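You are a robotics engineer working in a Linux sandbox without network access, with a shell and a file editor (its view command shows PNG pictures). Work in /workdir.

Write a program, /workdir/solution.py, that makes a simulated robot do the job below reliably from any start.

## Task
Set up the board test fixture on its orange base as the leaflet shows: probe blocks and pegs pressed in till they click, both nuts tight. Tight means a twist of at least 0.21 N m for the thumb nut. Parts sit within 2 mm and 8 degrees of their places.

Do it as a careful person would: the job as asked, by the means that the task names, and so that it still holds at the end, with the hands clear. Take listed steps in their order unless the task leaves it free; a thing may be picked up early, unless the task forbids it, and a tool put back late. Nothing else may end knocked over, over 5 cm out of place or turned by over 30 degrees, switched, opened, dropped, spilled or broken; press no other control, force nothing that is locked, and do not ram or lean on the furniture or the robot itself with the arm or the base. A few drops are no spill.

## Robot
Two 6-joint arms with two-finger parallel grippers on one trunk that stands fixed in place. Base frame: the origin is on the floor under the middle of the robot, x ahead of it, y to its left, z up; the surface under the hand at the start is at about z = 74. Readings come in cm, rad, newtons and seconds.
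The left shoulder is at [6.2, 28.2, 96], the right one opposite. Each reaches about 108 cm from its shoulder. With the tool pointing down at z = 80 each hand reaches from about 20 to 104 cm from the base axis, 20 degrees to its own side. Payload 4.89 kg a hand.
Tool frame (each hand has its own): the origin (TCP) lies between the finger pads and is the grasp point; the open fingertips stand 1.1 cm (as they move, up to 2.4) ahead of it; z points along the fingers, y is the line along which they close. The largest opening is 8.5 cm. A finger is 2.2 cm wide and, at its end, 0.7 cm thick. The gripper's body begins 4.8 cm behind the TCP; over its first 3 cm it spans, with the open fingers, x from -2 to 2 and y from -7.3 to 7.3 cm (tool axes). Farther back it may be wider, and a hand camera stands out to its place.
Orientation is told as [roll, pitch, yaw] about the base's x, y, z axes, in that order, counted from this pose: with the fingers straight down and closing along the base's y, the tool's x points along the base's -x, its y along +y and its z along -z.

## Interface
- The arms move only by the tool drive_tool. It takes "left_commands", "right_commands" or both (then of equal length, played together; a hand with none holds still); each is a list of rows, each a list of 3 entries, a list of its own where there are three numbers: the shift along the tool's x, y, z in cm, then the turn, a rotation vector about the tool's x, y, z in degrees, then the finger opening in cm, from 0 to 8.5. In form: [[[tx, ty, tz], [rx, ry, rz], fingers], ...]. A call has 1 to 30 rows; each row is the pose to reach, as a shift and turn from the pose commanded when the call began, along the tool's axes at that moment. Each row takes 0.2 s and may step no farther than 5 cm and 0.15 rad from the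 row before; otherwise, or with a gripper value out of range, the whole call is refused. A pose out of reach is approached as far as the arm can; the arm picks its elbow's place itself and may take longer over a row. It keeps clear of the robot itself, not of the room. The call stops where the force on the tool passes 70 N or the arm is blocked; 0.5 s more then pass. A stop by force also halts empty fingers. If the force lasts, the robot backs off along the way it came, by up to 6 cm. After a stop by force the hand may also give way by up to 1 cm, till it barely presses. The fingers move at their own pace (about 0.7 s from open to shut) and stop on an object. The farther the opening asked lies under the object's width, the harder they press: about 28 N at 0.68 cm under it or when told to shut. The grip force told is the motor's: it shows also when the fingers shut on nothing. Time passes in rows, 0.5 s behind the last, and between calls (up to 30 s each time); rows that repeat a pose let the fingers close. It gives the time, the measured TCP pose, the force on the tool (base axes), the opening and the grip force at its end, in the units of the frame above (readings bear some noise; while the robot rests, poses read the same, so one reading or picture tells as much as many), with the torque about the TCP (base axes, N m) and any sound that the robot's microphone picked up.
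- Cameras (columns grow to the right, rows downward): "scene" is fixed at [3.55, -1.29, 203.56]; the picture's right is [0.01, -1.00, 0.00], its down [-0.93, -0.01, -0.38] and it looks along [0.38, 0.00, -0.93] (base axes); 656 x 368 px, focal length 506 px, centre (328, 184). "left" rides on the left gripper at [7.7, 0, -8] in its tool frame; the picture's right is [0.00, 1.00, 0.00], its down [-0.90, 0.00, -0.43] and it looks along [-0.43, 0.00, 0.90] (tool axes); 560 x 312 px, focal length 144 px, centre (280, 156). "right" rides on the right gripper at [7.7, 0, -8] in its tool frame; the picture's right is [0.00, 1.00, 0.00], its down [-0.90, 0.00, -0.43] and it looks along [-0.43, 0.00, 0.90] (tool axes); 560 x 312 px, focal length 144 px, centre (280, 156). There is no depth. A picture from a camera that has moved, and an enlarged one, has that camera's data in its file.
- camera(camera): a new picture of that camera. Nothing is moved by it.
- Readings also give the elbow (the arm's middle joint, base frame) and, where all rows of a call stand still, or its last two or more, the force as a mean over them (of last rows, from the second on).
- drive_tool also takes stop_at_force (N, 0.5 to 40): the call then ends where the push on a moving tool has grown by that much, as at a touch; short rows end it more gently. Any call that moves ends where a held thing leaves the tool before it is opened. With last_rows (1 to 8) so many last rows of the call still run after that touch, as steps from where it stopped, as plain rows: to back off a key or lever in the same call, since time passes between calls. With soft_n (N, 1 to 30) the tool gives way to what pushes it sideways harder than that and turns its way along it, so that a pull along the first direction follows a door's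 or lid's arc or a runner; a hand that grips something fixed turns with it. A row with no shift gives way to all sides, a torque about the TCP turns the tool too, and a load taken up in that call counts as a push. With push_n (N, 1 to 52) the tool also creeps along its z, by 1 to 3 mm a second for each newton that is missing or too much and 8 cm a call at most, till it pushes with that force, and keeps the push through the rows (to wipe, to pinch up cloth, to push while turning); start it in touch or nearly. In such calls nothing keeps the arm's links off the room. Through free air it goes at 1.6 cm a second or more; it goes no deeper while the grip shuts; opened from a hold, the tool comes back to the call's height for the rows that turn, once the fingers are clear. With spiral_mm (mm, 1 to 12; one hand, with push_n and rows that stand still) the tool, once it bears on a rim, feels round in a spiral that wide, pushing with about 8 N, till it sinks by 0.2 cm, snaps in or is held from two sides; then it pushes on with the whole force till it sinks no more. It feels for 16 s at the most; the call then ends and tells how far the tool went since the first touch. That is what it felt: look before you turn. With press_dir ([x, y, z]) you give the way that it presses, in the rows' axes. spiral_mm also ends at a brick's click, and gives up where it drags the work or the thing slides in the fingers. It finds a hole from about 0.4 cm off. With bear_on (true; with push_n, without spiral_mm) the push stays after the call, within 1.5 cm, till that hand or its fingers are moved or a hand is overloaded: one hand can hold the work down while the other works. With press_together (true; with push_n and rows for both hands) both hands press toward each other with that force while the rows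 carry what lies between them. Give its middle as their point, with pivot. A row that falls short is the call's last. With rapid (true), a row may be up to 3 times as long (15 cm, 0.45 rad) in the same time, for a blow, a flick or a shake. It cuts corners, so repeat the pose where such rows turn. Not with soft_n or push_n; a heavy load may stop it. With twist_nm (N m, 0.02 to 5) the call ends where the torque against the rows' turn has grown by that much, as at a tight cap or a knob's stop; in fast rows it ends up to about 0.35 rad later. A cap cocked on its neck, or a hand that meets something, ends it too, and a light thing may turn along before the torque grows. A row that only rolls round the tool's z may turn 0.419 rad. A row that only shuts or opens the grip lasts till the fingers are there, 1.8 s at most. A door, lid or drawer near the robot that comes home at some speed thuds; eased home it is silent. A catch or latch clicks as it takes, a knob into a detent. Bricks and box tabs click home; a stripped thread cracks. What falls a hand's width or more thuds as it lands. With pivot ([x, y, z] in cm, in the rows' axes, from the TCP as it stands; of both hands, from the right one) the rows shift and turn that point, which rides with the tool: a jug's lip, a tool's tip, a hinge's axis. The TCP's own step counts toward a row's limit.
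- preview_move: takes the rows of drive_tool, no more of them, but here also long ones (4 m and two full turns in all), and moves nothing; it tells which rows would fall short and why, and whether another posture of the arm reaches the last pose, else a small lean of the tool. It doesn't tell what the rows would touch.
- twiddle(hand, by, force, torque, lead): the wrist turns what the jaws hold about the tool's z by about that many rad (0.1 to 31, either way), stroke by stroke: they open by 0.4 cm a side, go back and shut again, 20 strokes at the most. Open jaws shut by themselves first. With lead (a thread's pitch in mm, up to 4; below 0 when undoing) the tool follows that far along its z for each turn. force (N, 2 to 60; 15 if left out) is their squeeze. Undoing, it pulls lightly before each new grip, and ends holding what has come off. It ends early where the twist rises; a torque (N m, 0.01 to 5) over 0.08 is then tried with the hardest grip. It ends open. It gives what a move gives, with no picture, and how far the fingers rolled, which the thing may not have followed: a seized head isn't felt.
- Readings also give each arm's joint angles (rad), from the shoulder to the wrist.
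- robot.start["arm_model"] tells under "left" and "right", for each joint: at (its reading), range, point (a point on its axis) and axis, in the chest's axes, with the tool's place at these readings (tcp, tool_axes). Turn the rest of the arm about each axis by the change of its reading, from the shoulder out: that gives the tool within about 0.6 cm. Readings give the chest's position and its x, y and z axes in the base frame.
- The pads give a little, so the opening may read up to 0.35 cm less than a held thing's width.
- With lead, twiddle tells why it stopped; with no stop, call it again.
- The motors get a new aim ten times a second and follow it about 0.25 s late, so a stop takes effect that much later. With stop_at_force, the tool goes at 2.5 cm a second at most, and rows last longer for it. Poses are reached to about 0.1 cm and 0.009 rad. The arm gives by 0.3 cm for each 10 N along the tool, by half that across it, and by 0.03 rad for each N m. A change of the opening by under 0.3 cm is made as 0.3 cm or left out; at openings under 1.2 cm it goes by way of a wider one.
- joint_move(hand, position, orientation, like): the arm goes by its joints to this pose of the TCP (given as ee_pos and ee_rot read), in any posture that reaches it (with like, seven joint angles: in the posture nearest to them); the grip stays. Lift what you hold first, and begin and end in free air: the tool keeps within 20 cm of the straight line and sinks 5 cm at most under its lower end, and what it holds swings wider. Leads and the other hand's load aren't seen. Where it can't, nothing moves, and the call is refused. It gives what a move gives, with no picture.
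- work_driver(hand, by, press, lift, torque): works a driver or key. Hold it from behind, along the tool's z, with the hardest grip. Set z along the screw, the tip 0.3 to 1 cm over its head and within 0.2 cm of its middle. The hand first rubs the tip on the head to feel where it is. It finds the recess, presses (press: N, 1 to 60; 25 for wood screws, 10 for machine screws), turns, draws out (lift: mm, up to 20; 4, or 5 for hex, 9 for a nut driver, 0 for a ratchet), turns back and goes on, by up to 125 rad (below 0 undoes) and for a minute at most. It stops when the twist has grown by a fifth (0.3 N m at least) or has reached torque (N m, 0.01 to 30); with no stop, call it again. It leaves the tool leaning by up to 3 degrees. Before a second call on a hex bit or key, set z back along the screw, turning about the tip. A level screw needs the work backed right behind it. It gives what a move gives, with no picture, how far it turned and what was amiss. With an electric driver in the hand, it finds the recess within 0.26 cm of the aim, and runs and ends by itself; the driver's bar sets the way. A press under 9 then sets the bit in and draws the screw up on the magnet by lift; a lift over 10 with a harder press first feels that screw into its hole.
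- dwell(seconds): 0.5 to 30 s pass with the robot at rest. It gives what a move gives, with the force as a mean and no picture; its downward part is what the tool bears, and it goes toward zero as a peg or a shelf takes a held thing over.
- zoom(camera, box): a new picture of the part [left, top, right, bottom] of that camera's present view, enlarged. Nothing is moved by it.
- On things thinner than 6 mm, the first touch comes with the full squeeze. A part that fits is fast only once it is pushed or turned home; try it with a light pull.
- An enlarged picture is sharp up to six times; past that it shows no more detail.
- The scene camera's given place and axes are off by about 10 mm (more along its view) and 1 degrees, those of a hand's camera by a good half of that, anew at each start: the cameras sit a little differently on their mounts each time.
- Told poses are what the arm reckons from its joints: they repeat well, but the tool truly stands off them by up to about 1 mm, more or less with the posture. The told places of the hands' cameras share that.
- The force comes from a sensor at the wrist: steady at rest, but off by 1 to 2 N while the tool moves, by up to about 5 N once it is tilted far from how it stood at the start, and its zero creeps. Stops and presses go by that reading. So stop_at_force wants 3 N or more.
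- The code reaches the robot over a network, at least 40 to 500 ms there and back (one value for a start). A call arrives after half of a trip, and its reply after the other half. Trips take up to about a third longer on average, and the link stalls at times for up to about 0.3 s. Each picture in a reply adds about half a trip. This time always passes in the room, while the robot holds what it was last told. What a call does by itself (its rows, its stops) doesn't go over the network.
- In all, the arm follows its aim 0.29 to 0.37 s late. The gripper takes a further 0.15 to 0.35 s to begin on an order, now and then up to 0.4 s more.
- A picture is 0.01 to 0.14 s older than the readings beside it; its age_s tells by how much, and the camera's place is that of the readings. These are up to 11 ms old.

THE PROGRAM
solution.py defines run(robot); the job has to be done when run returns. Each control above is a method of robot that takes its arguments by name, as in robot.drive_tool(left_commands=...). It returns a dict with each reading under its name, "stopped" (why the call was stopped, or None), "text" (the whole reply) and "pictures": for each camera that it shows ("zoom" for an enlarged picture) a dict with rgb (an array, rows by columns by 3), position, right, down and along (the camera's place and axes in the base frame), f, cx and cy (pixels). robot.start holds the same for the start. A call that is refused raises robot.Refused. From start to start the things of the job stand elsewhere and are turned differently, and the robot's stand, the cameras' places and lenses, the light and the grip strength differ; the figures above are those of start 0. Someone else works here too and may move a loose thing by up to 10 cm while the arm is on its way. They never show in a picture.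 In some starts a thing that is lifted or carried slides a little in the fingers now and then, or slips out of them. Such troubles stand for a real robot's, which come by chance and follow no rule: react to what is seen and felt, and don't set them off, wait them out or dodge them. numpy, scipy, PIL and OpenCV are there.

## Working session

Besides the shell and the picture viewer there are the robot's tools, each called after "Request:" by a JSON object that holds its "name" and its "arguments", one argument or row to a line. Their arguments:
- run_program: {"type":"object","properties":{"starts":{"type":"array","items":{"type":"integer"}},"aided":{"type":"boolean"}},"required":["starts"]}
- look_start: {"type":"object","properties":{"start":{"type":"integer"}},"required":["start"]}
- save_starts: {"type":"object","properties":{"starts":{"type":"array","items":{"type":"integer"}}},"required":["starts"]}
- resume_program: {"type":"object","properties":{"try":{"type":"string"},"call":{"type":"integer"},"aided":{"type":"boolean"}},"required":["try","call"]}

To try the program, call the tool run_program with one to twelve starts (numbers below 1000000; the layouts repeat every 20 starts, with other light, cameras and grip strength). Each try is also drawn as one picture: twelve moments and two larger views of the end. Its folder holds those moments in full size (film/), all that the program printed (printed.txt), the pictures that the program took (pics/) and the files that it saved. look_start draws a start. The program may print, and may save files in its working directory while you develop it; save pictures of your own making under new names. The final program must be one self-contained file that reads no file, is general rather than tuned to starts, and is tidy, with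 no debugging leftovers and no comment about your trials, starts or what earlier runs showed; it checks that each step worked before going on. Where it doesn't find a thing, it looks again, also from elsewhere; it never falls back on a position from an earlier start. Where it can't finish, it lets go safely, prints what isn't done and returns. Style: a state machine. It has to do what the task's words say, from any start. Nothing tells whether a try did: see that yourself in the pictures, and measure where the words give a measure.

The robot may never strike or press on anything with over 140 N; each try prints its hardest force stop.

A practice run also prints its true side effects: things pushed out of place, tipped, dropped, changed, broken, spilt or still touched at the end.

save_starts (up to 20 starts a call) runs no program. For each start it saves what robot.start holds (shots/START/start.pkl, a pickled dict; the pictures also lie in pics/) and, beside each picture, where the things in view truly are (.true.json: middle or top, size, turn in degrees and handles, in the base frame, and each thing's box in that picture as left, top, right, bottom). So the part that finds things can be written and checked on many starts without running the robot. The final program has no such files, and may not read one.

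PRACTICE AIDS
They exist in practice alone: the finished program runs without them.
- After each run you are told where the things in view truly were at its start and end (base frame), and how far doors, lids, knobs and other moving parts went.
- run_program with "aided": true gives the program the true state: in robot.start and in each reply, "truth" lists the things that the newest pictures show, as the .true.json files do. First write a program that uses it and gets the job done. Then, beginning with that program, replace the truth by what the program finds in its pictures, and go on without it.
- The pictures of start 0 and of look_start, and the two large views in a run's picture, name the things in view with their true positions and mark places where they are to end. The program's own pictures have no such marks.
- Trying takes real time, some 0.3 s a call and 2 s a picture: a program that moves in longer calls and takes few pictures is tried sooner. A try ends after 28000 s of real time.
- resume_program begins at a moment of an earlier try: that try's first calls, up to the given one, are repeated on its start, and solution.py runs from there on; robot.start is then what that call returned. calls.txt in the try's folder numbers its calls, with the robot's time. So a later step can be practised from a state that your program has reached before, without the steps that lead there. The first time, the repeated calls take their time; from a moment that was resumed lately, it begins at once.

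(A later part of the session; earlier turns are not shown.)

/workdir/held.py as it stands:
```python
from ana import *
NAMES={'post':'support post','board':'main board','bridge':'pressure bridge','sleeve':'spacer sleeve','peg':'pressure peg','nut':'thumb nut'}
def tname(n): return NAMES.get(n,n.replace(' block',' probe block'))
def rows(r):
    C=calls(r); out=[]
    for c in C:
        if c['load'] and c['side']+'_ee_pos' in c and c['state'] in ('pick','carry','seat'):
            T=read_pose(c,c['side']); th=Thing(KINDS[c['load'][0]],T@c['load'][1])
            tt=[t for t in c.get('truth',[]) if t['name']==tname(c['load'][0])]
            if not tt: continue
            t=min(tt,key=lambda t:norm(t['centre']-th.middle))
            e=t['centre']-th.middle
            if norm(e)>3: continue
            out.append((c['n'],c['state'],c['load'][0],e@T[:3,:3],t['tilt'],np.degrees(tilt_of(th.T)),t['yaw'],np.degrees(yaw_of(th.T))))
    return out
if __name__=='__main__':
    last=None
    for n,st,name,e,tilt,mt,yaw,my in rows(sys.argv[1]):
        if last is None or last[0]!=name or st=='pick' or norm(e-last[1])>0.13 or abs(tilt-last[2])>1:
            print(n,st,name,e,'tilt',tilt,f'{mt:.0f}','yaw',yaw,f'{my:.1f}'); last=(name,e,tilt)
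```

```bash
cd /workdir; cat src/35_bench.py
```

```text
# ---------------------------------------------------------------- what lies on the bench

TABLE = Solid(pose((60, 0, TABLE_Z - 5)), (200, 200, 5))
SUPERSTRUCTURE = box(0, 0, 10.6, 2.6, 0, 7.7)  # the room that the finished fixture takes over its base
LEAFLET_LEAN = rad(28)
TALL_CLUTTER, LOW_CLUTTER = 24.0, 2.1
GONE, LIKELY, THERE, PRESENT, SURE = 0.2, 0.28, 0.36, 0.4, 0.52
OVERLAP = 0.45  # how far a fitted pose may reach into its neighbour
TILT_DOUBT = 0.87  # what a score is worth at a tilt that no level support explains
TILTS = [turn_z(yaw) @ turn((0, tilt, 0)) @ turn_z(spin) for tilt in angles(181, 30)
         for yaw in np.linspace(0, 2 * PI, round(11 * math.sin(tilt)) + 1, endpoint=False) for spin in angles(180, 45)]
# How a large part sits when one end or side of it is held up.
COCKED = {BRIDGE_KIND: [pose((0, 0, 1.4), turn((0, tilt, 0))) for tilt in (0.15, -0.15)],
          BOARD_KIND: [pose((0, 0, 0.45), turn(tilt))
                       for tilt in ((0, 0.07, 0), (0, -0.07, 0), (0.2, 0, 0), (-0.2, 0, 0))]}


class Thing:
    """One thing of a kind at a pose."""

    def __init__(self, kind, T, score=1.0):
        self.kind, self.T, self.score = kind, T, score

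    @property
    def solids(self):
        return moved(self.kind.shape.solids, self.T)

    @property
    def middle(self):
        return carry(self.T, self.kind.shape.middle)

    @property
    def bottom(self):
        return lowest(np.eye(4), self.balls())

    def span(self, margin):
        """Points that a picture of the thing has to hold."""
        points = carry(self.T, self.kind.shape.corners)
        return np.vstack([points + margin * step for step in np.vstack([np.eye(3), -np.eye(3)])[[0, 1, 3, 4]]])

    def top(self, margin):
        """The corners of the top of its first solid, with a margin."""
        solid = self.solids[0]
        return carry(solid.T, [(x, y, solid.half[2]) for x, y in corners(*(solid.half[:2] + margin))])

    def balls(self, count=None):
        """The thing's first so many solids as balls that fill them."""
        balls = []
        for solid in self.solids[:count]:
            radius = max(solid.half.min(), 0.2)
            spans = [np.linspace(-room, room, 1 + math.ceil(room / max(radius, 0.8)))
                     for room in np.maximum(solid.half - radius, 0)]
            balls += [np.r_[carry(solid.T, point), radius] for point in itertools.product(*spans)]
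        return np.array(balls)


def best_of(things):
    return max(things, key=lambda thing: thing.score)


def best_first(things):
    return sorted(things, key=lambda thing: -thing.score)


def count_sure(things):
    """At how many places these things are sure."""
    middles = [thing.middle for thing in things if thing.score > SURE]
    return sum(all(norm(middle - other) > 1.3 for other in middles[:k]) for k, middle in enumerate(middles))


def slab(points, height):
    """The upright box over some places on the bench."""
    (x, y), size, angle = cv2.minAreaRect(points.astype(np.float32))
    if np.prod(np.ptp(points, axis=0)) < 1.2 * np.prod(size):
        (x, y), size, angle = (points.min(0) + points.max(0)) / 2, np.ptp(points, axis=0), 0
    return Solid(flat(x, y, TABLE_Z + height / 2, rad(angle)), (size[0] / 2, size[1] / 2, height / 2))


def leaning_sheet(points):
    """The leaflet, from the places that it covers: it leans away from the straight near edge of them."""
    near = np.array([(points[points[:, 1] == y, 0].min(), y) for y in np.unique(points[:, 1])[::3]])
    lines = [(a, unit(b - a)) for a, b in zip(near, near[len(near) // 4:])]
    offs = [np.abs((near - a) @ (-d[1], d[0])) for a, d in lines]
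    foot = near[max(offs, key=lambda off: (off < 0.5).sum()) < 0.5]
    along = unit(np.r_[np.polyfit(foot[:, 1], foot[:, 0], 1)[0], 1, 0])
    up = np.cross(along, UP) * math.sin(LEAFLET_LEAN) + UP * math.cos(LEAFLET_LEAN)
    T = pose((*(foot[0] + foot[-1]) / 2, TABLE_Z), np.c_[np.cross(along, up), along, up])
    return box(2, 0, 2.3, max(22.0, norm(foot[-1] - foot[0]) / 2 + 1), 0, 32).moved(T)


class Bench:
    """The fixture with what is fitted to it, the loose things, and all else that is in the way."""

    def __init__(self, base):
        self.base, self.fitted, self.loose, self.earlier = base, [], [], []
        self.tall, self.low, self.rests, self.free_spots, self.refuted = [], [], [], [], []
        self.chart = Chart(base[:3, 3] - (36, 48, 0), base[:3, 3] + (32, 58, 0))

    def fixture(self):
        """The base with the fitted parts as one shape."""
        edges = [np.c_[carry(part.T, part.kind.shape.edges[:, :3]), part.kind.shape.edges[:, 3:] @ part.T[:3, :3].T]
                 for part in self.fitted if part.kind in (BOARD_KIND, BRIDGE_KIND)]
        return Shape(BASE.solids + [solid for part in self.fitted for solid in part.solids], [BASE.edges] + edges[-1:])

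    def solids(self, but=None):
        return moved(self.fixture().solids, self.base) + [solid for thing in self.loose if thing is not but
                                                          for solid in thing.solids]

    def obstacles(self, but=None, bold=False):
        """All that is in the way of taking a thing; low clutter can't be as high as marked where that thing lies."""
        low = [solid for solid in self.low + self.rests
               if not (bold or but and clearance(but.balls(1), [solid]) < -0.1)]
        return self.solids(but) + self.tall + low

    def all_of(self, kind):
        return [thing for thing in self.loose if thing.kind is kind]

    def sockets(self, kind):
        """The tray's places in which parts of a kind stand."""
        rows = [(0, 0.12)] if kind is POST_KIND else [(-TRAY_PITCH, 0.03)] if kind.shape is BLOCK else []
        return [tray.T @ flat(x, y, z, PI / 2) for tray in self.all_of(TRAY_KIND) for x in TRAY_ROWS for y, z in rows]

    def supports(self):
        """The things with level tops on which a part can lie."""
        return ([TABLE, BASE.solids[0].moved(self.base)]
                + [part.solids[0].moved(self.base) for part in self.fitted if part.kind in (BOARD_KIND, BRIDGE_KIND)]
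                + [thing.solids[0] for thing in self.loose if thing.kind in (TRAY_KIND, PLATE_KIND, BRIDGE_KIND)])

    def rate(self, views, kind, T, freedom, solids, shape=None):
        """A thing near this pose, fitted to the pictures and scored by its edges and colours."""
        shape = shape or kind.shape
        middle = carry(T, shape.middle)
        views = best_views(views, middle, 4)
        solids = [solid for solid in solids if norm(solid.T[:3, 3] - middle) < solid.reach + shape.solids[0].reach + 9]
        T, share = fit(views, shape, T, freedom, solids, reaches=(0.3, 0.2, 0.1))
        ways = [T, T @ HALF_TURN] if kind in (BASE_KIND, BOARD_KIND, PLATE_KIND) else [T]
        colours = [colour_match(views, kind, way, solids) for way in ways]
        look = max(colours)
        if kind is POST_KIND and tilt_of(T) > rad(35):  # its flank mirrors all around, so its colour tells less
            look = math.sqrt(look) * np.interp(contrast(views, kind, T), (0.1, 0.45), (0.6, 1.2))
        score = math.sqrt(share * edge_match(views, shape, T, solids)) * look
        return Thing(kind, ways[int(np.argmax(colours))], float(score))

    def tumbled(self, views, kind, spot, solids):
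        """A thing with its thickest part at about this spot, at the tilt that suits the pictures best."""
        found = [self.rate(views, kind, pose(spot - R @ kind.shape.solids[0].T[:3, 3], R), ANY_WAY, solids)
                 for R in TILTS[::4 if kind.is_round else 1]]
        found = [self.rate(views, kind, one.T, ANY_WAY, solids) for one in best_first(found)[:8]]
        for thing in found:
            thing.score *= TILT_DOUBT if clearance(thing.balls(), solids + [TABLE]) > -0.3 else 0.0
        return best_of(found)

    def strays(self, views, kind, known):
        """Small parts, at rest or at any tilt, at the odd spots where none is sure yet."""
        solids, found = self.solids(), []
        for support in self.supports():
            top = support.corners()[:, 2].max()
            spots = self.chart.part(support.corners(), 2).spots(views, top + 0.9, solids, kind.marks[0][0])
            spots = [spot for spot in spots if support.distance(spot) < 1.5
                     and all(solid.distance(spot) > 0 for solid in solids) and not self.under_clutter(spot)
                     and not any(thing.score > SURE and norm((thing.middle - spot)[:2]) < 1.5 for thing in known)]
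            for spot in spots[:8]:
                places = [flat(*spot[:2], top, yaw) @ centred(kind, rest)
                          for rest, yaws in kind.rests for yaw in yaws[::2]]
                found.append((best_of(self.rate(views, kind, T, ON_LEVEL, solids) for T in places), spot))
        found.sort(key=lambda one: -one[0].score)
        return [thing for thing, _ in found] + [self.tumbled(views, kind, spot, solids) for _, spot in found[:3]]

    def candidates(self, views, kind, count):
        """Things of a kind in the tray's sockets and, while too few are sure, wherever else they may be."""
        solids, supports = self.solids(), self.supports() if kind.is_small else [TABLE]
        found = self.weighed(self.rate(views, kind, T, (0.1, 0.1, 0, 0, 0, 0.02), solids) for T in self.sockets(kind))
        if count_sure(found) < count:
            found += self.weighed(self.rate(views, kind, T, ON_LEVEL, solids)
                                  for (rest, yaws), support in itertools.product(kind.stances, supports)
                                  for T in sweep(self.chart, views, kind, rest, yaws, support, solids,
                                                 count + 5 + 8 * (support is TABLE)))
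        if kind.is_small and count_sure(found) < count:
            found += self.weighed(self.strays(views, kind, found) + [self.rate(views, kind, thing.T, SLID, solids)
                                                                     for thing in self.earlier if thing.kind is kind])
        if kind is BOARD_KIND:
            found += self.weighed(self.rate(views, kind, T, ANY_WAY, solids) for T in board_guesses(views))
        return found

    def weighed(self, things):
        """The things that have room where they seem to be, with less of a score where they have been refuted."""
        solids, kept = self.solids(), []
        for thing in things:
            middle = thing.middle
            thing.score *= 0.7 ** sum(thing.kind is kind and norm(place - middle) < 1.0 for kind, place in self.refuted)
            covered = self.under_clutter(middle) and (thing.kind.is_small or thing.score < SURE)
            doubtful = self.low + self.rests if thing.score < THERE else []
            if thing.score > LIKELY and not covered and clearance(thing.balls(1), solids + doubtful) > -OVERLAP:
                kept.append(thing)
        return kept

    def under_clutter(self, point):
        return any(solid.hides(point[None], point + 50 * UP)[0] for solid in self.tall)

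    def accept(self, candidates, counts):
        """Takes the best candidates that don't overlap each other."""
        for thing in best_first(candidates):
            wanted = len(self.all_of(thing.kind)) < counts[thing.kind]
            if wanted and clearance(thing.balls(1), self.solids()) > -OVERLAP:
                self.loose.append(thing)

    def follow_base(self, views, radius=0.0):
        """Fits the base anew near its known pose, in the end by its own edges alone; tells whether it was there."""
        shape, solids = self.fixture(), [solid for thing in self.loose for solid in thing.solids]
        T = snap(views[0], shape, self.base, radius, solids) if radius else self.base
        T, share = fit(views, shape, T, ON_LEVEL, solids, reaches=(0.4, 0.25, 0.12, 0.06))
        if share > 0.5:
            self.base = fit(views, Shape(shape.solids, [BASE.edges]), T, SLID, solids, reaches=(0.2, 0.12, 0.06))[0]
        return share > 0.5

    def follow_fixture(self, views, radius):
        """As follow_base, and fits the bridge as well, since it has some play on its studs."""
        if not self.follow_base(views, radius):
            return False
        for part in self.fitted:
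            if part.kind is BRIDGE_KIND:
                above = [solid for other in self.fitted if other.T[2, 3] > part.T[2, 3] for solid in other.solids]
                T, share = fit(views, BRIDGE, self.base @ part.T, (0.3, 0.3, 0, 0, 0, 0.02),
                               moved(above + BASE.solids, self.base))
                part.T = inverse(self.base) @ T if share > 0.5 else part.T
        return True

    def refit(self, thing, views):
        """Fits a loose thing anew from close by; tells whether it is still there."""
        kind, solids = thing.kind, self.solids(thing)
        starts = [thing.T] + [thing.T @ flip for flip in kind.flips]
        starts += [snap(views[-1], kind.shape, T, 0.8, solids) for T in starts]
        at_rest = kind is not BOARD_KIND and kind.rests_as(thing.T)
        found = [(self.rate(views, kind, T, SLID, solids), SLID) for T in starts]
        if len(views) > 1 or kind is BOARD_KIND:
            found += [(self.rate(views, kind, T, ANY_WAY, solids), ANY_WAY) for T in starts]
        if len(views) > 1 and kind.is_small and all(one.score < SURE for one, _ in found):
            found.append((self.tumbled(views, kind, thing.solids[0].T[:3, 3], solids), ANY_WAY))
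        best, freedom = max(found, key=lambda one: one[0].score * (one[0].bottom > TABLE_Z - 0.3)
                            * (1.2 if one[1] is SLID and at_rest else 1.0))
        in_sight = views[-1].shows(best.middle, solids)[0]
        gone = in_sight and self.rate(views[-1:], kind, best.T, SLID, solids).score < GONE
        if gone or best.score < THERE or norm(best.middle - thing.middle) > 1.5:
            return False
        T = fit(views, kind.shape, best.T, freedom, solids, reaches=(0.08, 0.05))[0]
        if kind.is_round and T[:3, 2] @ thing.T[:3, 2] > 0:
            T[:3, :3] = turn_onto(thing.T[:3, 2], T[:3, 2]) @ thing.T[:3, :3]
        thing.T, thing.score = T, best.score
        return True

    def misfit(self, thing, views):
        """Fits a part that should be in its place, and gives how far off it is; None if it isn't there."""
        place, solids = thing.T, self.solids()
        kind, heights = (SEATED_PEG_KIND, 6) if thing.kind is PEG_KIND else (thing.kind, 3)
        found = [self.rate(views, kind, shifted(place, 0.45 * k * UP), (0.1, 0.1, 0.5, 0, 0, 0.05), solids)
                 for k in range(heights)]
        for cocked in COCKED.get(kind, ()):
            one = self.rate(views, kind, place @ cocked, ANY_WAY, solids)
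            found.append(Thing(kind, one.T, one.score * TILT_DOUBT * (tilt_of(one.T) > rad(2))))
        best = best_of(found)
        thing.score = best.score
        if best.score < PRESENT or (kind is BOARD_KIND and best.T[:3, 0] @ place[:3, 0] < 0):
            return None
        thing.T = best.T
        return gap(best.T, place)

    def lift(self, thing):
        """Notes that a thing has been taken up; the rest that a large one lay on stays behind."""
        self.loose.remove(thing)
        if thing.kind in (BOARD_KIND, BRIDGE_KIND) and thing.T[2, 3] > TABLE_Z + 1.5 and gap(thing.T, self.base) > 9:
            under = flat(*thing.T[:2, 3], TABLE_Z, yaw_of(thing.T))
            self.rests.append(box(0, 0, 7.4, 2.7, 0, LOW_CLUTTER).moved(under))

    def take_stock(self, views, counts):
        """Finds the fixture and the loose things anew; counts tells how many of each kind are still loose."""
        self.earlier, self.loose = [thing for thing in self.loose if thing.score > SURE], []
        if not self.follow_base(best_views(views, self.base[:3, 3], 4)):
            found = [self.rate(views, BASE_KIND, T, ON_LEVEL, [], self.fixture())
                     for T in sweep(self.chart, views, BASE_KIND, *BASE_KIND.rests[0], TABLE, [], 5)]
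            self.base = best_of(found).T if found else self.base
        large = [TRAY_KIND, BRIDGE_KIND, PLATE_KIND, BOARD_KIND]
        counts = {TRAY_KIND: 1, PLATE_KIND: 1, **counts}
        for kind in large:
            if counts.get(kind):
                self.accept(self.candidates(views, kind, 1), counts)
        self.map_clutter(views)
        self.accept([thing for kind, count in counts.items() if count and kind not in large
                     for thing in self.candidates(views, kind, count)], counts)
        self.map_clutter(views)

    def map_clutter(self, views):
        """Marks large things that aren't parts as obstacles, and notes where the bench is bare."""
        chart, solids = self.chart, self.solids()
        colours, seen = chart.mosaic(views, TABLE_Z, solids)
        known = np.any([chart.covers(solid.corners()) for solid in solids], 0)
        other = seen & (cv2.dilate(known.astype(np.uint8), np.ones((5, 5))) == 0)
        value, whole = colours.max(2), np.ones((9, 9))
        white = other & ((value > 1.6) | ((value > 1.15) & (colours[..., 0] > colours[..., 2])))
        white = cv2.morphologyEx(cv2.medianBlur(white.astype(np.uint8), 3), cv2.MORPH_CLOSE, whole)
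        self.tall = [leaning_sheet(points) if np.ptp(points[:, 1]) > 30 else slab(points, TALL_CLUTTER)
                     for points in chart.patches(white, 30) if points[:, 0].mean() > self.base[0, 3]]
        nearby = cv2.medianBlur(np.clip(np.where(other, value, 1.0) * 100, 0, 255).astype(np.uint8), 151) / 100
        tint = colours / np.maximum(colours.mean(2, keepdims=True), 0.01)
        dark = other & (value < 0.75 * nearby) & (np.ptp(tint, axis=2) < 0.12)
        self.low = [slab(points, LOW_CLUTTER)
                    for points in chart.patches(cv2.morphologyEx(dark.astype(np.uint8), cv2.MORPH_OPEN, whole), 8)
                    if np.ptp(points, axis=0).max() < 20 and min(cv2.minAreaRect(points.astype(np.float32))[1]) > 1.9]
        bare = other & (np.abs(value / np.maximum(nearby, 0.1) - 1) < 0.2) & (norm(tint - BENCH_TINT, axis=2) < 0.06)
        room = cv2.distanceTransform(np.pad(cv2.medianBlur(bare.astype(np.uint8), 3), 1), cv2.DIST_L2, 3)[1:-1, 1:-1]
        self.free_spots = chart.xy[::14, ::14][room[::14, ::14] * chart.pitch > 4.0]
```

```bash
cd /workdir; cat t104.py; echo ------; cat t105.py; echo -----; cat src/30_find.py
```

```text
from ana import *
from mont import mont
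E=pickle.load(open('data/posts0.pkl','rb'))+pickle.load(open('data/posts1.pkl','rb'))
def load(e): return [view(d) for d in e['views']],[Solid(*s) for s in e['solids']]
def strip(v,T,w=3.2,h=1.6,k=20):
    a=unit(T[:3,2]*(1,1,0)); n=np.cross(UP,a); m=carry(T,(0,0,1.1))
    u,t=np.meshgrid(np.arange(-w,w,1/k),np.arange(-h,h,1/k)); pts=m+u[...,None]*a+t[...,None]*n
    return np.clip(v.colours(pts)*130,0,255).astype(np.uint8)
if __name__=='__main__':
    rows=[]
    for e in E:
        V,so=load(e)
        sel=[i for i in e['items'] if (i[0]==2 and i[1][2,3]<76 if sys.argv[1]=='t' else i[0]==0 and i[2]>.39)]
        for l,T,s,k in sel:
            m=carry(T,POST.middle); W=[v for v in best_views(V,m,4)]
            im=np.hstack([strip(v,T)*np.uint8(v.shows(m,so)[0]) for v in W]+[np.zeros((64,128,3),np.uint8)]*(4-len(W))).copy()
            cv2.putText(im,f"{e['run']} {s:.2f}",(2,11),0,.4,(255,255,0),1); rows.append(im)
    print(len(rows)); mont(rows,'v/a.png' if sys.argv[1]=='t' else 'v/b.png',3,1.1)
------
from t104 import *
def silhouette(views,kind,T,solids,mode=0):
    axis=T[:3,2]; u,t=np.meshgrid(np.arange(-2.9,3,0.2),np.arange(-1.1,1.2,0.1)); u,t=u.ravel(),t.ravel()
    own=np.c_[t,0*t,u]+kind.shape.middle
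    mask=np.interp(np.min([s.distance(own) for s in kind.shape.solids],0),(-0.25,0.1),(1,0))
    if mode==1: mask=np.interp(np.min([s.distance(own) for s in kind.shape.solids],0),(-0.1,0.1),(1,0))
    out=[]
    for v in views:
        m=carry(T,kind.shape.middle)
        pts=m+np.outer(u,axis)+np.outer(t,unit(np.cross(axis,v.eye-m)))
        sh=v.shows(pts,solids)
        if sh[mask>.5].mean()<.5: continue
        w=np.sqrt(v.colours(pts[sh]).min(1).clip(0,1.6))
        out.append(np.corrcoef(w,mask[sh])[0,1])
    return out
if __name__=='__main__':
  R=[]
  for e in E:
    V,so=load(e)
    for l,T,s,k in e['items']:
        if l==1 or (l==0 and s<.22): continue
        m=carry(T,POST.middle); W=best_views(V,m,4); s2=[x for x in so if norm(x.T[:3,3]-m)<x.reach+12]
        a=silhouette(W,POST_KIND,T,s2); b=silhouette(W,POST_KIND,T,s2,1)
        R.append((l,e['run'],m.round(1),s,np.array(a),np.mean(a) if a else 0,np.mean(b) if b else 0,edge_match(W,POST,T,s2),colour_match(W,POST_KIND,T,s2)))
  for l in (2,0):
    print('---',l,sum(r[0]==l for r in R))
    for r in sorted([r for r in R if r[0]==l],key=lambda r:r[5]*(1 if l else -1))[:26 if l else 14]: print(r[1],r[2],'old %.2f'%r[3],r[4],'%.2f %.2f edge %.2f col %.2f'%r[5:])
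-----

# ---------------------------------------------------------------- finding the parts

# Each colour as ramps: its hue with the spread, then saturation and value as (none, full) or (none, full, full, none).
COLOURS = {"red": ((358, 12), (0.2, 0.4), (0.15, 0.3)),
           "orange": ((21, 11), (0.2, 0.4), (0.15, 0.3)),
           "yellow": ((47, 13), (0.2, 0.4), (0.15, 0.3)),
           "green": ((135, 32), (0.2, 0.4), (0.15, 0.3)),
           "blue": ((220, 25), (0.2, 0.4), (0.15, 0.3)),
           "reddish": ((3, 20), (0.1, 0.3), (0.1, 0.2)),
           "cream": ((42, 30), (0.02, 0.07, 0.3, 0.45), (0.45, 0.7)),
           "ivory": ((55, 45), (0.02, 0.05, 0.3, 0.45), (0.4, 0.6)),
           "white": (None, (-1, 0, 0.2, 0.35), (0.7, 1.0)),
           "slate": (None, (-1, 0, 0.15, 0.3), (-1, 0, 0.95, 1.15)),
           "dark": (None, (-1, 0), (-1, 0, 0.62, 0.85)),
           "metal": (None, (-1, 0, 0.12, 0.22), (0.5, 0.7))}

BENCH_TINT = np.array([0.97, 1.01, 1.02])


def likeness(rgb, colour):
    """From 0 to 1: how much the values look like a named colour."""
    hsv = cv2.cvtColor(np.maximum(rgb, 1e-4).astype(np.float32).reshape(1, -1, 3), cv2.COLOR_RGB2HSV).reshape(rgb.shape)
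    hue, *ramps = COLOURS[colour]
    like = 1.0 if hue is None else np.clip(1.5 - np.abs((hsv[..., 0] - hue[0] + 180) % 360 - 180) / hue[1], 0, 1)
    for k, ramp in enumerate(ramps, 1):
        like = like * np.interp(hsv[..., k], ramp, (0, 1, 1, 0)[:len(ramp)])
    return like


def balance(views, base):
    """Takes a camera's colour cast and exposure out, by the bench around the base."""
    grid = np.array([(x, y, 0) for x in range(-20, 12) for y in range(-34, 36)]) + (*base[:2, 3], TABLE_Z)
    colours = np.vstack([view.colours(grid[view.shows(grid)]) for view in views if view.shows(grid).any()])
    tints = colours / np.maximum(colours.mean(1, keepdims=True), 0.01)
    off = norm(tints - np.median(tints, 0), axis=1)
    views[0].lens.gains *= BENCH_TINT / np.median(colours[off <= max(0.05, np.percentile(off, 20))], 0)


def blobs(mask, least=1):
    """Middles and areas of a mask's patches."""
    _, _, stats, middles = cv2.connectedComponentsWithStats(mask.astype(np.uint8))
    keep = stats[1:, 4] >= least
    return middles[1:][keep] + 0.5, stats[1:, 4][keep]


def colour_spots(view, colour, z, low, high):
    """Places at height z of the patches of a colour whose area lies between low and high (cm2)."""
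    middles, areas = blobs(likeness(view.image(), colour) > 0.5, 3)
    spots = []
    for uv, area in zip(middles, areas):
        if view.ray(uv)[2] < -0.3:
            p, px, py = view.on_level(uv + np.array([[0, 0], [1, 0], [0, 1]]), z)
            if low < area * norm(np.cross(px - p, py - p)) < high:
                spots.append(p)
    return spots


def find_base(view, table):
    """The base's pose from its coloured slot marks, or None."""
    z = table + BASE_HEIGHT
    spots = {colour: colour_spots(view, colour, z, 1.5, 9) for colour in ("green", "blue", "yellow")}
    marks = {colour: [(x + i, y + j, 0) for i, j in corners(0.62, 1.15)] for colour, (x, y) in SLOTS.items()}
    marks["orange"] = [(x, y, 0) for x in (-6, -3, 0, 3, 6, 9.5) for y in (-4.5, 4.5)]
    best, best_score = None, 0.6
    for one, other in itertools.combinations(spots, 2):
        own = np.subtract(SLOTS[other], SLOTS[one])
        for a, b in itertools.product(spots[one], spots[other]):
            if abs(norm(b - a) / norm(own) - 1) < 0.2:
                yaw = math.atan2(b[1] - a[1], b[0] - a[0]) - math.atan2(own[1], own[0])
                T = pose((a + b) / 2 - turn_z(yaw) @ np.r_[np.add(SLOTS[one], SLOTS[other]) / 2, 0], turn_z(yaw))
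                score = np.mean([likeness(view.colours(carry(T, p)), colour).mean() for colour, p in marks.items()])
                if score > best_score:
                    best, best_score = T, score
    if best is None:
        return None
    return fit([view], BASE, best, (3, 3, 1, 0, 0, 0.5), reaches=(0.6, 0.4, 0.25, 0.15))[0]


class Chart:
    """A grid over a part of the bench, on which pictures are laid as seen from above."""

    def __init__(self, low, high, pitch=0.15):
        self.low, self.high, self.pitch = np.array(low[:2], float), np.array(high[:2], float), pitch
        x, y = (np.arange(low[k], high[k], pitch) for k in (0, 1))
        self.xy = np.stack(np.meshgrid(x, y, indexing="ij"), -1)
        self.size = self.xy.shape[:2]

    def cells(self, points):
        return np.round((np.asarray(points)[..., :2] - self.low) / self.pitch).astype(int)

    def covers(self, points):
        """The cells under the points' hull."""
        mask = np.zeros(self.size, np.uint8)
        cv2.fillConvexPoly(mask, cv2.convexHull(self.cells(points)[:, ::-1].astype(np.int32)), 1)
        return mask > 0

    def part(self, points, margin):
        """The chart of so much of this one as lies around some points."""
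        points = np.clip(points[:, :2], self.low, self.high)
        return Chart(np.maximum(points.min(0) - margin, self.low), np.minimum(points.max(0) + margin, self.high))

    def layers(self, views, z, solids):
        """For each view that shows some of the level z: its window, colours and weights."""
        points = np.dstack([self.xy, np.full(self.size, z)])
        coarse = points[::5, ::5]
        for view in views:
            seen = view.shows(coarse.reshape(-1, 3), solids, 6).reshape(coarse.shape[:2])
            if seen.sum() > 20:
                weight = seen * (unit(view.eye - coarse)[..., 2] ** 2 * view.f / norm(view.eye - coarse, axis=-1)) ** 2
                weight = cv2.erode(weight.astype(np.float32), np.ones((2, 2)))
                i, j = np.nonzero(seen)
                window = np.s_[5 * i.min():5 * i.max() + 1, 5 * j.min():5 * j.max() + 1]
                yield window, view.colours(points[window]), weight.repeat(5, 0).repeat(5, 1)[window]

    def mosaic(self, views, z, solids):
        """The colours on the level z, and which cells were seen."""
        colours, total = np.zeros(self.size + (3,), np.float32), np.zeros(self.size, np.float32)
        for window, layer, weight in self.layers(views, z, solids):
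            colours[window] += layer * weight[..., None] ** 2
            total[window] += weight ** 2
        return colours / np.maximum(total, 1e-6)[..., None], total > 0

    def patches(self, mask, least):
        """The places of each patch of the mask that is at least so large (cm2), the largest first."""
        count, labels, stats, _ = cv2.connectedComponentsWithStats(mask.astype(np.uint8))
        order = sorted(range(1, count), key=lambda k: -stats[k, 4])
        return [self.xy[labels == k] for k in order if stats[k, 4] * self.pitch ** 2 >= least]

    def spots(self, views, z, solids, colour):
        """The small patches of a colour on the level z that stand out from their surroundings, the boldest first."""
        odd, total = np.zeros(self.size), np.zeros(self.size)
        for window, colours, weight in self.layers(views, z, solids):
            image = (150 * np.sqrt(colours)).clip(0, 255).astype(np.uint8)
            more = (image - cv2.medianBlur(image, 35).astype(float)) / 30
            boldness = np.maximum(more.mean(2) * (-1 if colour == "dark" else 1), 3 * more.std(2))
            odd[window] += weight * likeness(colours, colour) * boldness.clip(0, 1)
            total[window] += weight
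        odd /= np.maximum(total, 1e-6)
        mask = cv2.morphologyEx((odd > 0.5).astype(np.uint8), cv2.MORPH_OPEN, np.ones((3, 3)))
        patches = [points for points in self.patches(mask, 1.0) if np.ptp(points, axis=0).max() < 6]
        patches.sort(key=lambda points: -odd[tuple(self.cells(points).T)].mean())
        return [np.r_[points.mean(0), z] for points in patches]

    def edge_field(self, views, z, solids, colour):
        """The edges on the level z, chiefly by a colour, as complex numbers: strength and twice the normal's angle."""
        field, total = np.zeros(self.size, np.complex64), np.zeros(self.size, np.float32)
        for window, colours, weight in self.layers(views, z, solids):
            image = cv2.GaussianBlur(np.sqrt(colours + 0.02), (0, 0), 0.6)
            slope = cv2.Sobel(image, cv2.CV_32F, 0, 1) + 1j * cv2.Sobel(image, cv2.CV_32F, 1, 0)
            edge = (slope ** 2).mean(2)
            step = np.sqrt(np.abs(edge)) / 3
            near = 0.4 + 0.6 * cv2.dilate(likeness(colours, colour), np.ones((7, 7)))
            field[window] += weight * near * edge / (9 * (step + 1e-6) * (step + 0.05))
            total[window] += weight
        return field / np.maximum(total, 1e-6)


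def centred(kind, rest):
    """The resting pose with the thing's middle over the origin."""
    return shifted(rest, -carry(rest, kind.shape.middle) * (1, 1, 0))


def sweep(chart, views, kind, rest, yaws, support, solids, count):
    """The poses on a support that best match the pictures' edges, of a thing that rests as given at any yaw."""
    shape, chart, ground = kind.shape, chart.part(support.corners(), 3), support.corners()[:, 2].max()
    middle = carry(rest, shape.middle)
    edges = shape.outline(carry(inverse(rest), middle + (0, 0.01, 500)))
    points, tangents = carry(rest, edges[:, :3]), edges[:, 3:] @ rest[:3, :3].T
    level = np.median(points[:, 2])
    keep = (np.abs(points[:, 2] - level) < 0.7) & (np.abs(tangents[:, 2]) < 0.9)
    points, bearings = points[keep] - middle, np.arctan2(tangents[keep, 1], tangents[keep, 0])
    size = [fft.next_fast_len(n) for n in chart.size]
    spectrum = fft.fft2(chart.edge_field(views, ground + level, solids, kind.marks[0][0]), size)
    best, best_yaw = np.zeros(size, np.float32), np.zeros(size, np.float32)
    for yaw in yaws:
        pattern = np.zeros(size, np.complex64)
        cells = np.round((points @ turn_z(yaw).T)[:, :2] / chart.pitch).astype(int) % size
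        np.add.at(pattern, tuple(cells.T), -np.exp(2j * (bearings + yaw)) / len(bearings))
        score = fft.ifft2(spectrum * fft.fft2(pattern).conj()).real
        best_yaw[score > best] = yaw
        best = np.maximum(best, score)
    best = best[:chart.size[0], :chart.size[1]] * chart.covers(support.corners())
    peaks = np.argwhere((best == cv2.dilate(best, np.ones((7, 7)))) & (best > 0.12))
    return [flat(*chart.xy[i, j], ground, best_yaw[i, j]) @ centred(kind, rest)
            for i, j in peaks[np.argsort(-best[tuple(peaks.T)])][:count]]


def best_views(views, point, count):
    """The views that show a point largest."""
    showing = [view for view in views if view.shows(point, margin=12)[0]]
    return sorted(showing, key=lambda view: norm(view.eye - point) / view.f)[:count]


def colour_match(views, kind, T, solids):
    """From 0 to 1: how well the kind's colours show at this pose."""
    matches = []
    for colour, own in kind.marks:
        points = carry(T, own)
        seen = [(view, view.shows(points, solids)) for view in views]
        likes = [np.maximum(likeness(view.colours(points[shown]), colour), 0.7 * view.glares(points[shown])).mean()
                 for view, shown in seen if shown.any()]
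        matches.append(np.mean(sorted(likes)[len(likes) // 2:]) if likes else 0.5)
    return float(np.mean(matches))


def contrast(views, kind, T):
    """How much the middle of a thing at this pose differs in colour from what is all round it."""
    contrasts = []
    for view in views:
        uv = view.project(carry(T, kind.shape.edges[:, :3]))
        hull, scale = cv2.convexHull(uv.astype(np.float32))[:, 0], view.scale(T[:3, 3])
        rim = np.vstack([np.linspace(a, b, 1 + int(3 * norm(b - a) / scale), endpoint=False)
                         for a, b in zip(hull, np.roll(hull, 1, 0))])
        outside = sample(view.image(), rim + 0.45 * scale * unit(rim - hull.mean(0)))
        inside = view.colours(carry(T, np.outer(np.linspace(-0.9, 0.9, 7), UP) + kind.shape.middle))
        contrasts.append(np.percentile(norm(np.sqrt(outside) - np.sqrt(inside).mean(0), axis=1), 20))
    return float(np.mean(contrasts)) if contrasts else 0.0


def edge_match(views, shape, T, solids):
    """From 0 to 1: how well the shape's edges show at this pose; less where most of them are out of sight."""
    strengths, in_sight = [], 0.0
    for view in views:
        points, tangents = view.outline(shape, T, solids)
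        if len(points) >= 6:
            strengths.append(view.edge_strength(*view.normals(points, tangents), 1.0))
            in_sight = max(in_sight, len(points) / len(shape.outline(carry(inverse(T), view.eye))))
    return float(np.concatenate(strengths).mean()) * min(1.0, in_sight / 0.6) ** 2 if strengths else 0.0


def board_guesses(views):
    """Poses of the board, at any tilt, from the corners of its green; glare may hide one end."""
    for view in views:
        image = view.image()
        r, g, b = np.moveaxis(image, 2, 0)
        green = (likeness(image, "green") > 0.5) & (g - b > 0.4 * (g - r))
        green = cv2.morphologyEx(green.astype(np.uint8), cv2.MORPH_CLOSE, np.ones((5, 5)))
        for contour in cv2.findContours(green, cv2.RETR_EXTERNAL, cv2.CHAIN_APPROX_SIMPLE)[0]:
            hull = cv2.convexHull(contour)
            if len(hull) < 4 or cv2.contourArea(contour) < max(300, 0.4 * cv2.contourArea(hull)):
                continue
            uv = cv2.approxPolyN(hull.astype(np.float32), 4).reshape(-1, 2) + 0.5
            if len(uv) != 4 or view.ray(uv)[:, 2].max() > -0.2:
                continue
            places = view.on_level(uv, TABLE_Z + 2)
            sides = np.roll(places, -1, 0) - places
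            order = np.arange(4) if np.cross(sides[0], sides[1])[2] < 0 else np.arange(4)[::-1]
            if norm(places[order[1]] - places[order[0]]) > norm(places[order[2]] - places[order[1]]):
                order = np.roll(order, 1)
            if not 35 < norm(np.cross(sides[0], sides[1])) < 140:
                continue
            rays = ((uv[order] - view.centre) / view.f).astype(float)
            for low, high in ((-6.8, 6.8), (-4.5, 6.8), (-6.8, 4.5)):
                own = np.array([(high, 2.8, 0), (high, -2.8, 0), (low, -2.8, 0), (low, 2.8, 0)])
                for spin, shift in zip(*cv2.solvePnPGeneric(own, rays, np.eye(3), None, flags=cv2.SOLVEPNP_IPPE)[1:3]):
                    T = view.T @ pose(shift.ravel(), turn(spin))
                    if np.isfinite(T).all() and tilt_of(T) < 0.9 and -3 < T[2, 3] - TABLE_Z < 11:
                        T, share = fit([view], BOARD, T, ANY_WAY, reaches=(0.5, 0.35, 0.2, 0.1))
                        if share > 0.55 and tilt_of(T) < 0.9 and angle_between(view.eye - T[:3, 3], T[:3, 2]) < 1.2:
                            yield T
```

```bash
cd /workdir; cat t65.py; echo -----; cat two.sh; echo ----; cat hook_stress.py; echo ----; cat dev.py
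```

```text
from ana import *
from held import tname
import time
D=pickle.load(open('data/drops.pkl','rb'))
COUNTS=collections.Counter(s.kind for s in leaflet_steps())
def stock(e):
    V=[view(d) for d in e['views']]; b=bench(e['views'][0]); kind=KINDS[e['kind']]
    counts=COUNTS-collections.Counter(t.kind for t in b.fitted)
    b.loose=[t for t in b.loose if t.kind in (TRAY_KIND,PLATE_KIND,BRIDGE_KIND,BOARD_KIND)]
    return V,b,kind,counts
if __name__=='__main__':
  D=[e for e in D if len(sys.argv)<3 or any(k in e['kind'] or k==e['run'] for k in sys.argv[2].split(','))]
  sel=D[int(sys.argv[1])::2] if sys.argv[1] in '01' else [e for e in D if f"{e['run']}:{e['n']}" in sys.argv[1:]]
  for e in sel:
    V,b,kind,counts=stock(e); t0=time.time()
    b.map_clutter(V); c=b.candidates(V,kind,counts[kind]); b.accept(c,counts)
    tr=[t for t in e['truth'] if t['name']==tname(kind.name) and not any(norm(carry(b.base,f.middle)-t['centre'])<.5 for f in b.fitted)]
    out=[]
    for th in b.all_of(kind):
        t=min(tr,key=lambda t:norm(t['centre']-th.middle)) if tr else None
        ok=t is not None and norm(t['centre']-th.middle)<1.5
        if ok: tr=[x for x in tr if x is not t]
        out.append(f"{th.score:.2f}"+(f"(e{norm(t['centre']-th.middle):.1f} t{np.degrees(tilt_of(th.T)):.0f}/{t['tilt']})" if ok else f"?{th.middle.round(0)}"))
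    rej=[t for t in c if not any(norm(o.middle-t.middle)<1.5 for o in b.all_of(kind))]; rej=max(rej,key=lambda t:t.score) if rej else None
    print(e['run'],e['n'],kind.name,'%.0fs'%(time.time()-t0),' '.join(out),'MISSED' if tr else '',[t['centre'] for t in tr] or '',rej and f"next {rej.score:.2f} {rej.middle.round(0)}",flush=True)
-----
(OMP_NUM_THREADS=1 python $1 0 $2 > /tmp/a.txt 2>&1 & OMP_NUM_THREADS=1 python $1 1 $2 > /tmp/b.txt 2>&1; wait); cat /tmp/a.txt /tmp/b.txt
----
DROP_SHARE=dict(block=.2,post=.35,board=.5,sleeve=.4,bridge=.5,nut=.4,peg=.25)
import random
MOST_STATES, MOST_MISHAPS = 1200, 200
THREAD = 0.0
NOW["limit"] = (2000, 2800)
rng = random.Random(os.getcwd() + str(time.time()))
DROP = dict(call=None, done=set(), row=None)
def _tighten(self):
    if self.arm.load: self.let_go()
    self.step.tight = True
    return State.CHECK
Job.tighten = _tighten
_carry, _drive, _rows = Job.carry, Arm.drive, Arm.rows
def _c(self):
    k = len(self.steps)
    if k not in DROP['done'] and self.seat_aim.final and rng.random() < DROP_SHARE.get(self.step.kind.name.split()[-1], 0):
        DROP['call'] = 0 if rng.random() < 0.7 else 1
    if self.seat_aim.final: DROP['done'].add(k)
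    try: return _carry(self)
    finally: DROP['call'] = None
def _d(self, poses, opening=None, **o):
    if DROP['call'] is not None and self.load:
        if DROP['call'] == 0:
            DROP['call'] = None
            k = rng.randrange(len(poses) // 4, len(poses))
            poses = (poses + [poses[-1]] * 3)[:k + 3][:30]
            DROP['row'] = min(k, len(poses) - 3)
            _drive(self, poses); DROP['row'] = None
            say(f"$$ DROP {self.load.kind.name} near {self.T[:3,3]}")
            self.grip(0)
            raise Trouble('dropped on purpose')
        DROP['call'] -= 1
    return _drive(self, poses, opening, **o)
def _r(self, poses, opening):
    rows = _rows(self, poses, opening)
    if DROP['row'] is not None:
        for r in rows[DROP['row']:]: r[2] = min(8.5, self.width + 2.0)
    return rows
Job.carry, Arm.drive, Arm.rows = _c, _d, _r
def _af(self, state):
    self.step.failures += 1
    if self.step.failures > 5 and not self.arm.load and (self.step.clicks or self.step.kind is NUT_KIND):
        say(f"$$ GAVE UP {self.step.kind.name}")
        self.steps.pop(0)
        return State.CHOOSE
    return state
Job.after_failure = _af
----

import pickle, builtins, os, time, traceback
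OUT = open("log.txt", "w")
np.set_printoptions(precision=2, suppress=True, linewidth=200)
def say(*a): builtins.print(*a, file=OUT, flush=True)
def P(T): return f"{T[:3,3]} yaw {np.degrees(yaw_of(T)):.1f} tilt {np.degrees(tilt_of(T)):.1f}"
LOG, CALLS, NOW = [], [], dict(state='', job=None, n=0, clock=0.0, limit=(1500, 2600))
SKIP = ('left', 'right', 'chest', 'clock')
class Proxy:
    def __init__(self, robot):
        self._r = robot; self.start = robot.start; self.Refused = robot.Refused
    def __getattr__(self, name):
        f = getattr(self._r, name)
        def call(**kw):
            NOW['n'] += 1
            if NOW['n'] > NOW['limit'][0] or NOW['clock'] > NOW['limit'][1]: raise KeyboardInterrupt
            r = f(**kw)
            job = NOW['job']; side = job.arm.side if job else 'left'
            NOW['clock'] = r.get('clock', NOW['clock'])
            rec = {k: v for k, v in r.items() if k not in ('pictures',)}
            rec.update(n=NOW['n'], name=name, state=NOW['state'], side=side,
                       load=(job.arm.load.kind.name, job.arm.load.T.copy()) if job and job.arm.load else None)
            CALLS.append(rec)
            if name not in ('camera', 'zoom') and side + '_ee_pos' in r:
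                extra = '|'.join(l for l in r['text'].split('\n') if l and not l.startswith(SKIP) and not l.startswith('truth'))
                extra = extra.replace('the commanded pose is now the measured one', '').replace("the commanded pose now lies on the row's line, as far along as the tool got", '').replace('the force on the tool changed by as much as was asked', 'force')
                opts = {k: v for k, v in kw.items() if not k.endswith('_commands') and k != 'press_dir'}
                rows = max([len(v) for k, v in kw.items() if k.endswith('_commands')] + [0])
                say(f"      #{NOW['n']} {name} {rows} {opts or ''} t={r['clock']:.0f} {side[0]} p={np.array(r[side+'_ee_pos'])} F={np.round(r[side+'_wrist_force'],1)} Mz={r[side+'_ft_torque'][2]:.2f} w={r[side+'_width']:.2f} g={r[side+'_grasp_force']:.0f} {extra[:300]}")
            return r
        return call
_look = Arm.look
def look(self, *a, **k):
    v = _look(self, *a, **k)
    job = NOW['job']
    LOG.append(dict(name=NOW['state'], n=NOW['n'], side=self.side, jpg=cv2.imencode('.png', v.rgb)[1], told=v.told, f=v.f, centre=v.centre, tool=v.tool,
                    width=self.width, load=(self.load.kind.name, self.load.T.copy()) if self.load else None, offset=self.lens.offset.copy(), gains=self.lens.gains.copy(),
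                    step=job.steps[0].kind.name if job.steps else '', base=job.bench.base.copy() if job.bench else None,
                    fitted=[(t.kind.name, t.T.copy()) for t in job.bench.fitted] if job.bench else [],
                    loose=[(t.kind.name, t.T.copy()) for t in job.bench.loose] if job.bench else []))
    say(f"      #{NOW['n']} pic {len(LOG)-1} {self.side}")
    return v
Arm.look = look
def traced(cls, name, show):
    f = getattr(cls, name)
    def g(self, *a, **k):
        r = f(self, *a, **k)
        say('    ' + name + ': ' + show(self, r, *a))
        return r
    setattr(cls, name, g)
traced(Bench, 'refit', lambda b, r, t, v: f"{r} {t.kind.name} {P(t.T)} score {t.score:.2f}")
traced(Bench, 'misfit', lambda b, r, t, v: f"{r} {t.kind.name} {P(t.T)} score {t.score:.2f}")
traced(Bench, 'follow_base', lambda b, r, *a: f"{r} {P(b.base)}")
traced(Bench, 'take_stock', lambda b, r, *a: ''.join(f"\n        {t.kind.name} {P(t.T)} {t.score:.2f}" for t in b.loose))
traced(Job, 'plan', lambda j, r, *a: f"{r}" + (f" {j.grip.arm.side} {j.grip.thing.kind.name} at {j.grip.thing.middle} tilt {np.degrees(j.grip.tilt):.0f} w {j.grip.width} open {j.grip.opening:.1f} cost {j.grip.cost:.2f} final {j.seat_aim.final} {j.seat_aim.T[:3,3]}" if r else ''))
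def wrap_state(name):
    f = getattr(Job, name)
    def g(self):
        NOW['state'] = name; NOW['job'] = self
        say(f"== {name} [{self.steps[0].kind.name if self.steps else ''} {18-len(self.steps)}] t={NOW['clock']:.0f} cpu={time.process_time():.0f} call={NOW['n']}")
        if os.path.exists('/workdir/STOP'): raise KeyboardInterrupt
        if name == 'choose':
            SNAP[NOW['n']] = snapshot(self)
        return f(self)
    setattr(Job, name, g)
SNAP = {}
def snapshot(job):
    b = job.bench
    return dict(base=b.base, fitted=[(t.kind.name, t.T) for t in b.fitted], loose=[(t.kind.name, t.T, t.score) for t in b.loose],
                clutter=[(s.T, s.half) for s in b.tall + b.low], free=b.free_spots, rests=[(s.T, s.half) for s in b.rests], steps=len(job.steps),
                lens=[(a.lens.offset, a.lens.gains) for a in job.arms], aims=[(a.aim, a.opening) for a in job.arms], chart=b.chart.low)
for _s in State:
    if _s is not State.DONE: wrap_state(_s.name.lower())
import sys
def _tell(self, text):
    say('!! ' + text)
    e = sys.exc_info()[1]
    if e is not None and not isinstance(e, Trouble): say(traceback.format_exc())
Job.tell = _tell
KINDS = {k.name: k for k in [BASE_KIND, TRAY_KIND, PLATE_KIND, POST_KIND, BOARD_KIND, SLEEVE_KIND, BRIDGE_KIND, NUT_KIND, PEG_KIND, *BLOCK_KINDS.values()]}
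def restore(robot, folder, call, s):
    snap_ = pickle.load(open(f'/workdir/runs/{folder}/snap.pkl', 'rb'))[call]
    proxy = Proxy(robot); now = robot.dwell(seconds=0.5)
    proxy.start = pickle.load(open(f'/workdir/runs/{folder}/start.pkl', 'rb'))
    job = Job(proxy)
    for a, (off, gains), (aim, op) in zip(job.arms, snap_['lens'], snap_['aims']):
        a.lens.offset, a.lens.gains = off, gains
        a.note(now); a.aim, a.opening = aim, op
    b = job.bench = Bench(pose((*(snap_["chart"] + (36, 48)), 77.2))); b.base = snap_['base']
    b.fitted = [Thing(KINDS[n], T) for n, T in snap_['fitted']]
    b.loose = [Thing(KINDS[n], T, sc) for n, T, sc in snap_['loose']]
    b.tall, b.low = ([Solid(T, h) for T, h in snap_["clutter"] if (h[2] > LOW_CLUTTER) == k] for k in (True, False)); b.free_spots = snap_["free"]; b.rests = [Solid(T, h) for T, h in snap_.get("rests", [])]
    job.steps = job.steps[len(job.steps) - snap_['steps']:]; job.surveys = 1
    NOW['n'] = call + 1
    return job, proxy
def run(robot):
    try:
        if os.path.exists('/workdir/RESUME'):
            def far(line):
                f, c = line.split(); aims = pickle.load(open(f'/workdir/runs/{f}/snap.pkl', 'rb'))[int(c)]['aims']
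                return sum(norm(aim[:3, 3] - robot.start[side + '_ee_pos']) for (aim, _), side in zip(aims, ('left', 'right'))) + abs(robot.start['clock'] - next(r['clock'] for r in pickle.load(open(f'/workdir/runs/{f}/calls.pkl', 'rb'))[::-1] if r['n'] <= int(c) and 'clock' in r)) * .1
            folder, call = min(open('/workdir/RESUME').read().strip().split('\n'), key=far).split()
            say('RESUMED', folder, call)
            job, proxy = restore(robot, folder, int(call), 0)
            first = State.CHOOSE
        else:
            proxy = Proxy(robot); job = Job(proxy); first = State.CALIBRATE
        pickle.dump(proxy.start, open('start.pkl', 'wb'))
        NOW['job'] = job
        if os.path.exists('/workdir/hook.py'): exec(open('/workdir/hook.py').read(), globals())
        job.run(first)
        say('END left', len(job.steps), 'clock', NOW['clock'])
    except BaseException:
        say(traceback.format_exc())
    finally:
        pickle.dump(LOG, open('log.pkl', 'wb')); pickle.dump(CALLS, open('calls.pkl', 'wb')); pickle.dump(SNAP, open('snap.pkl', 'wb'))
```

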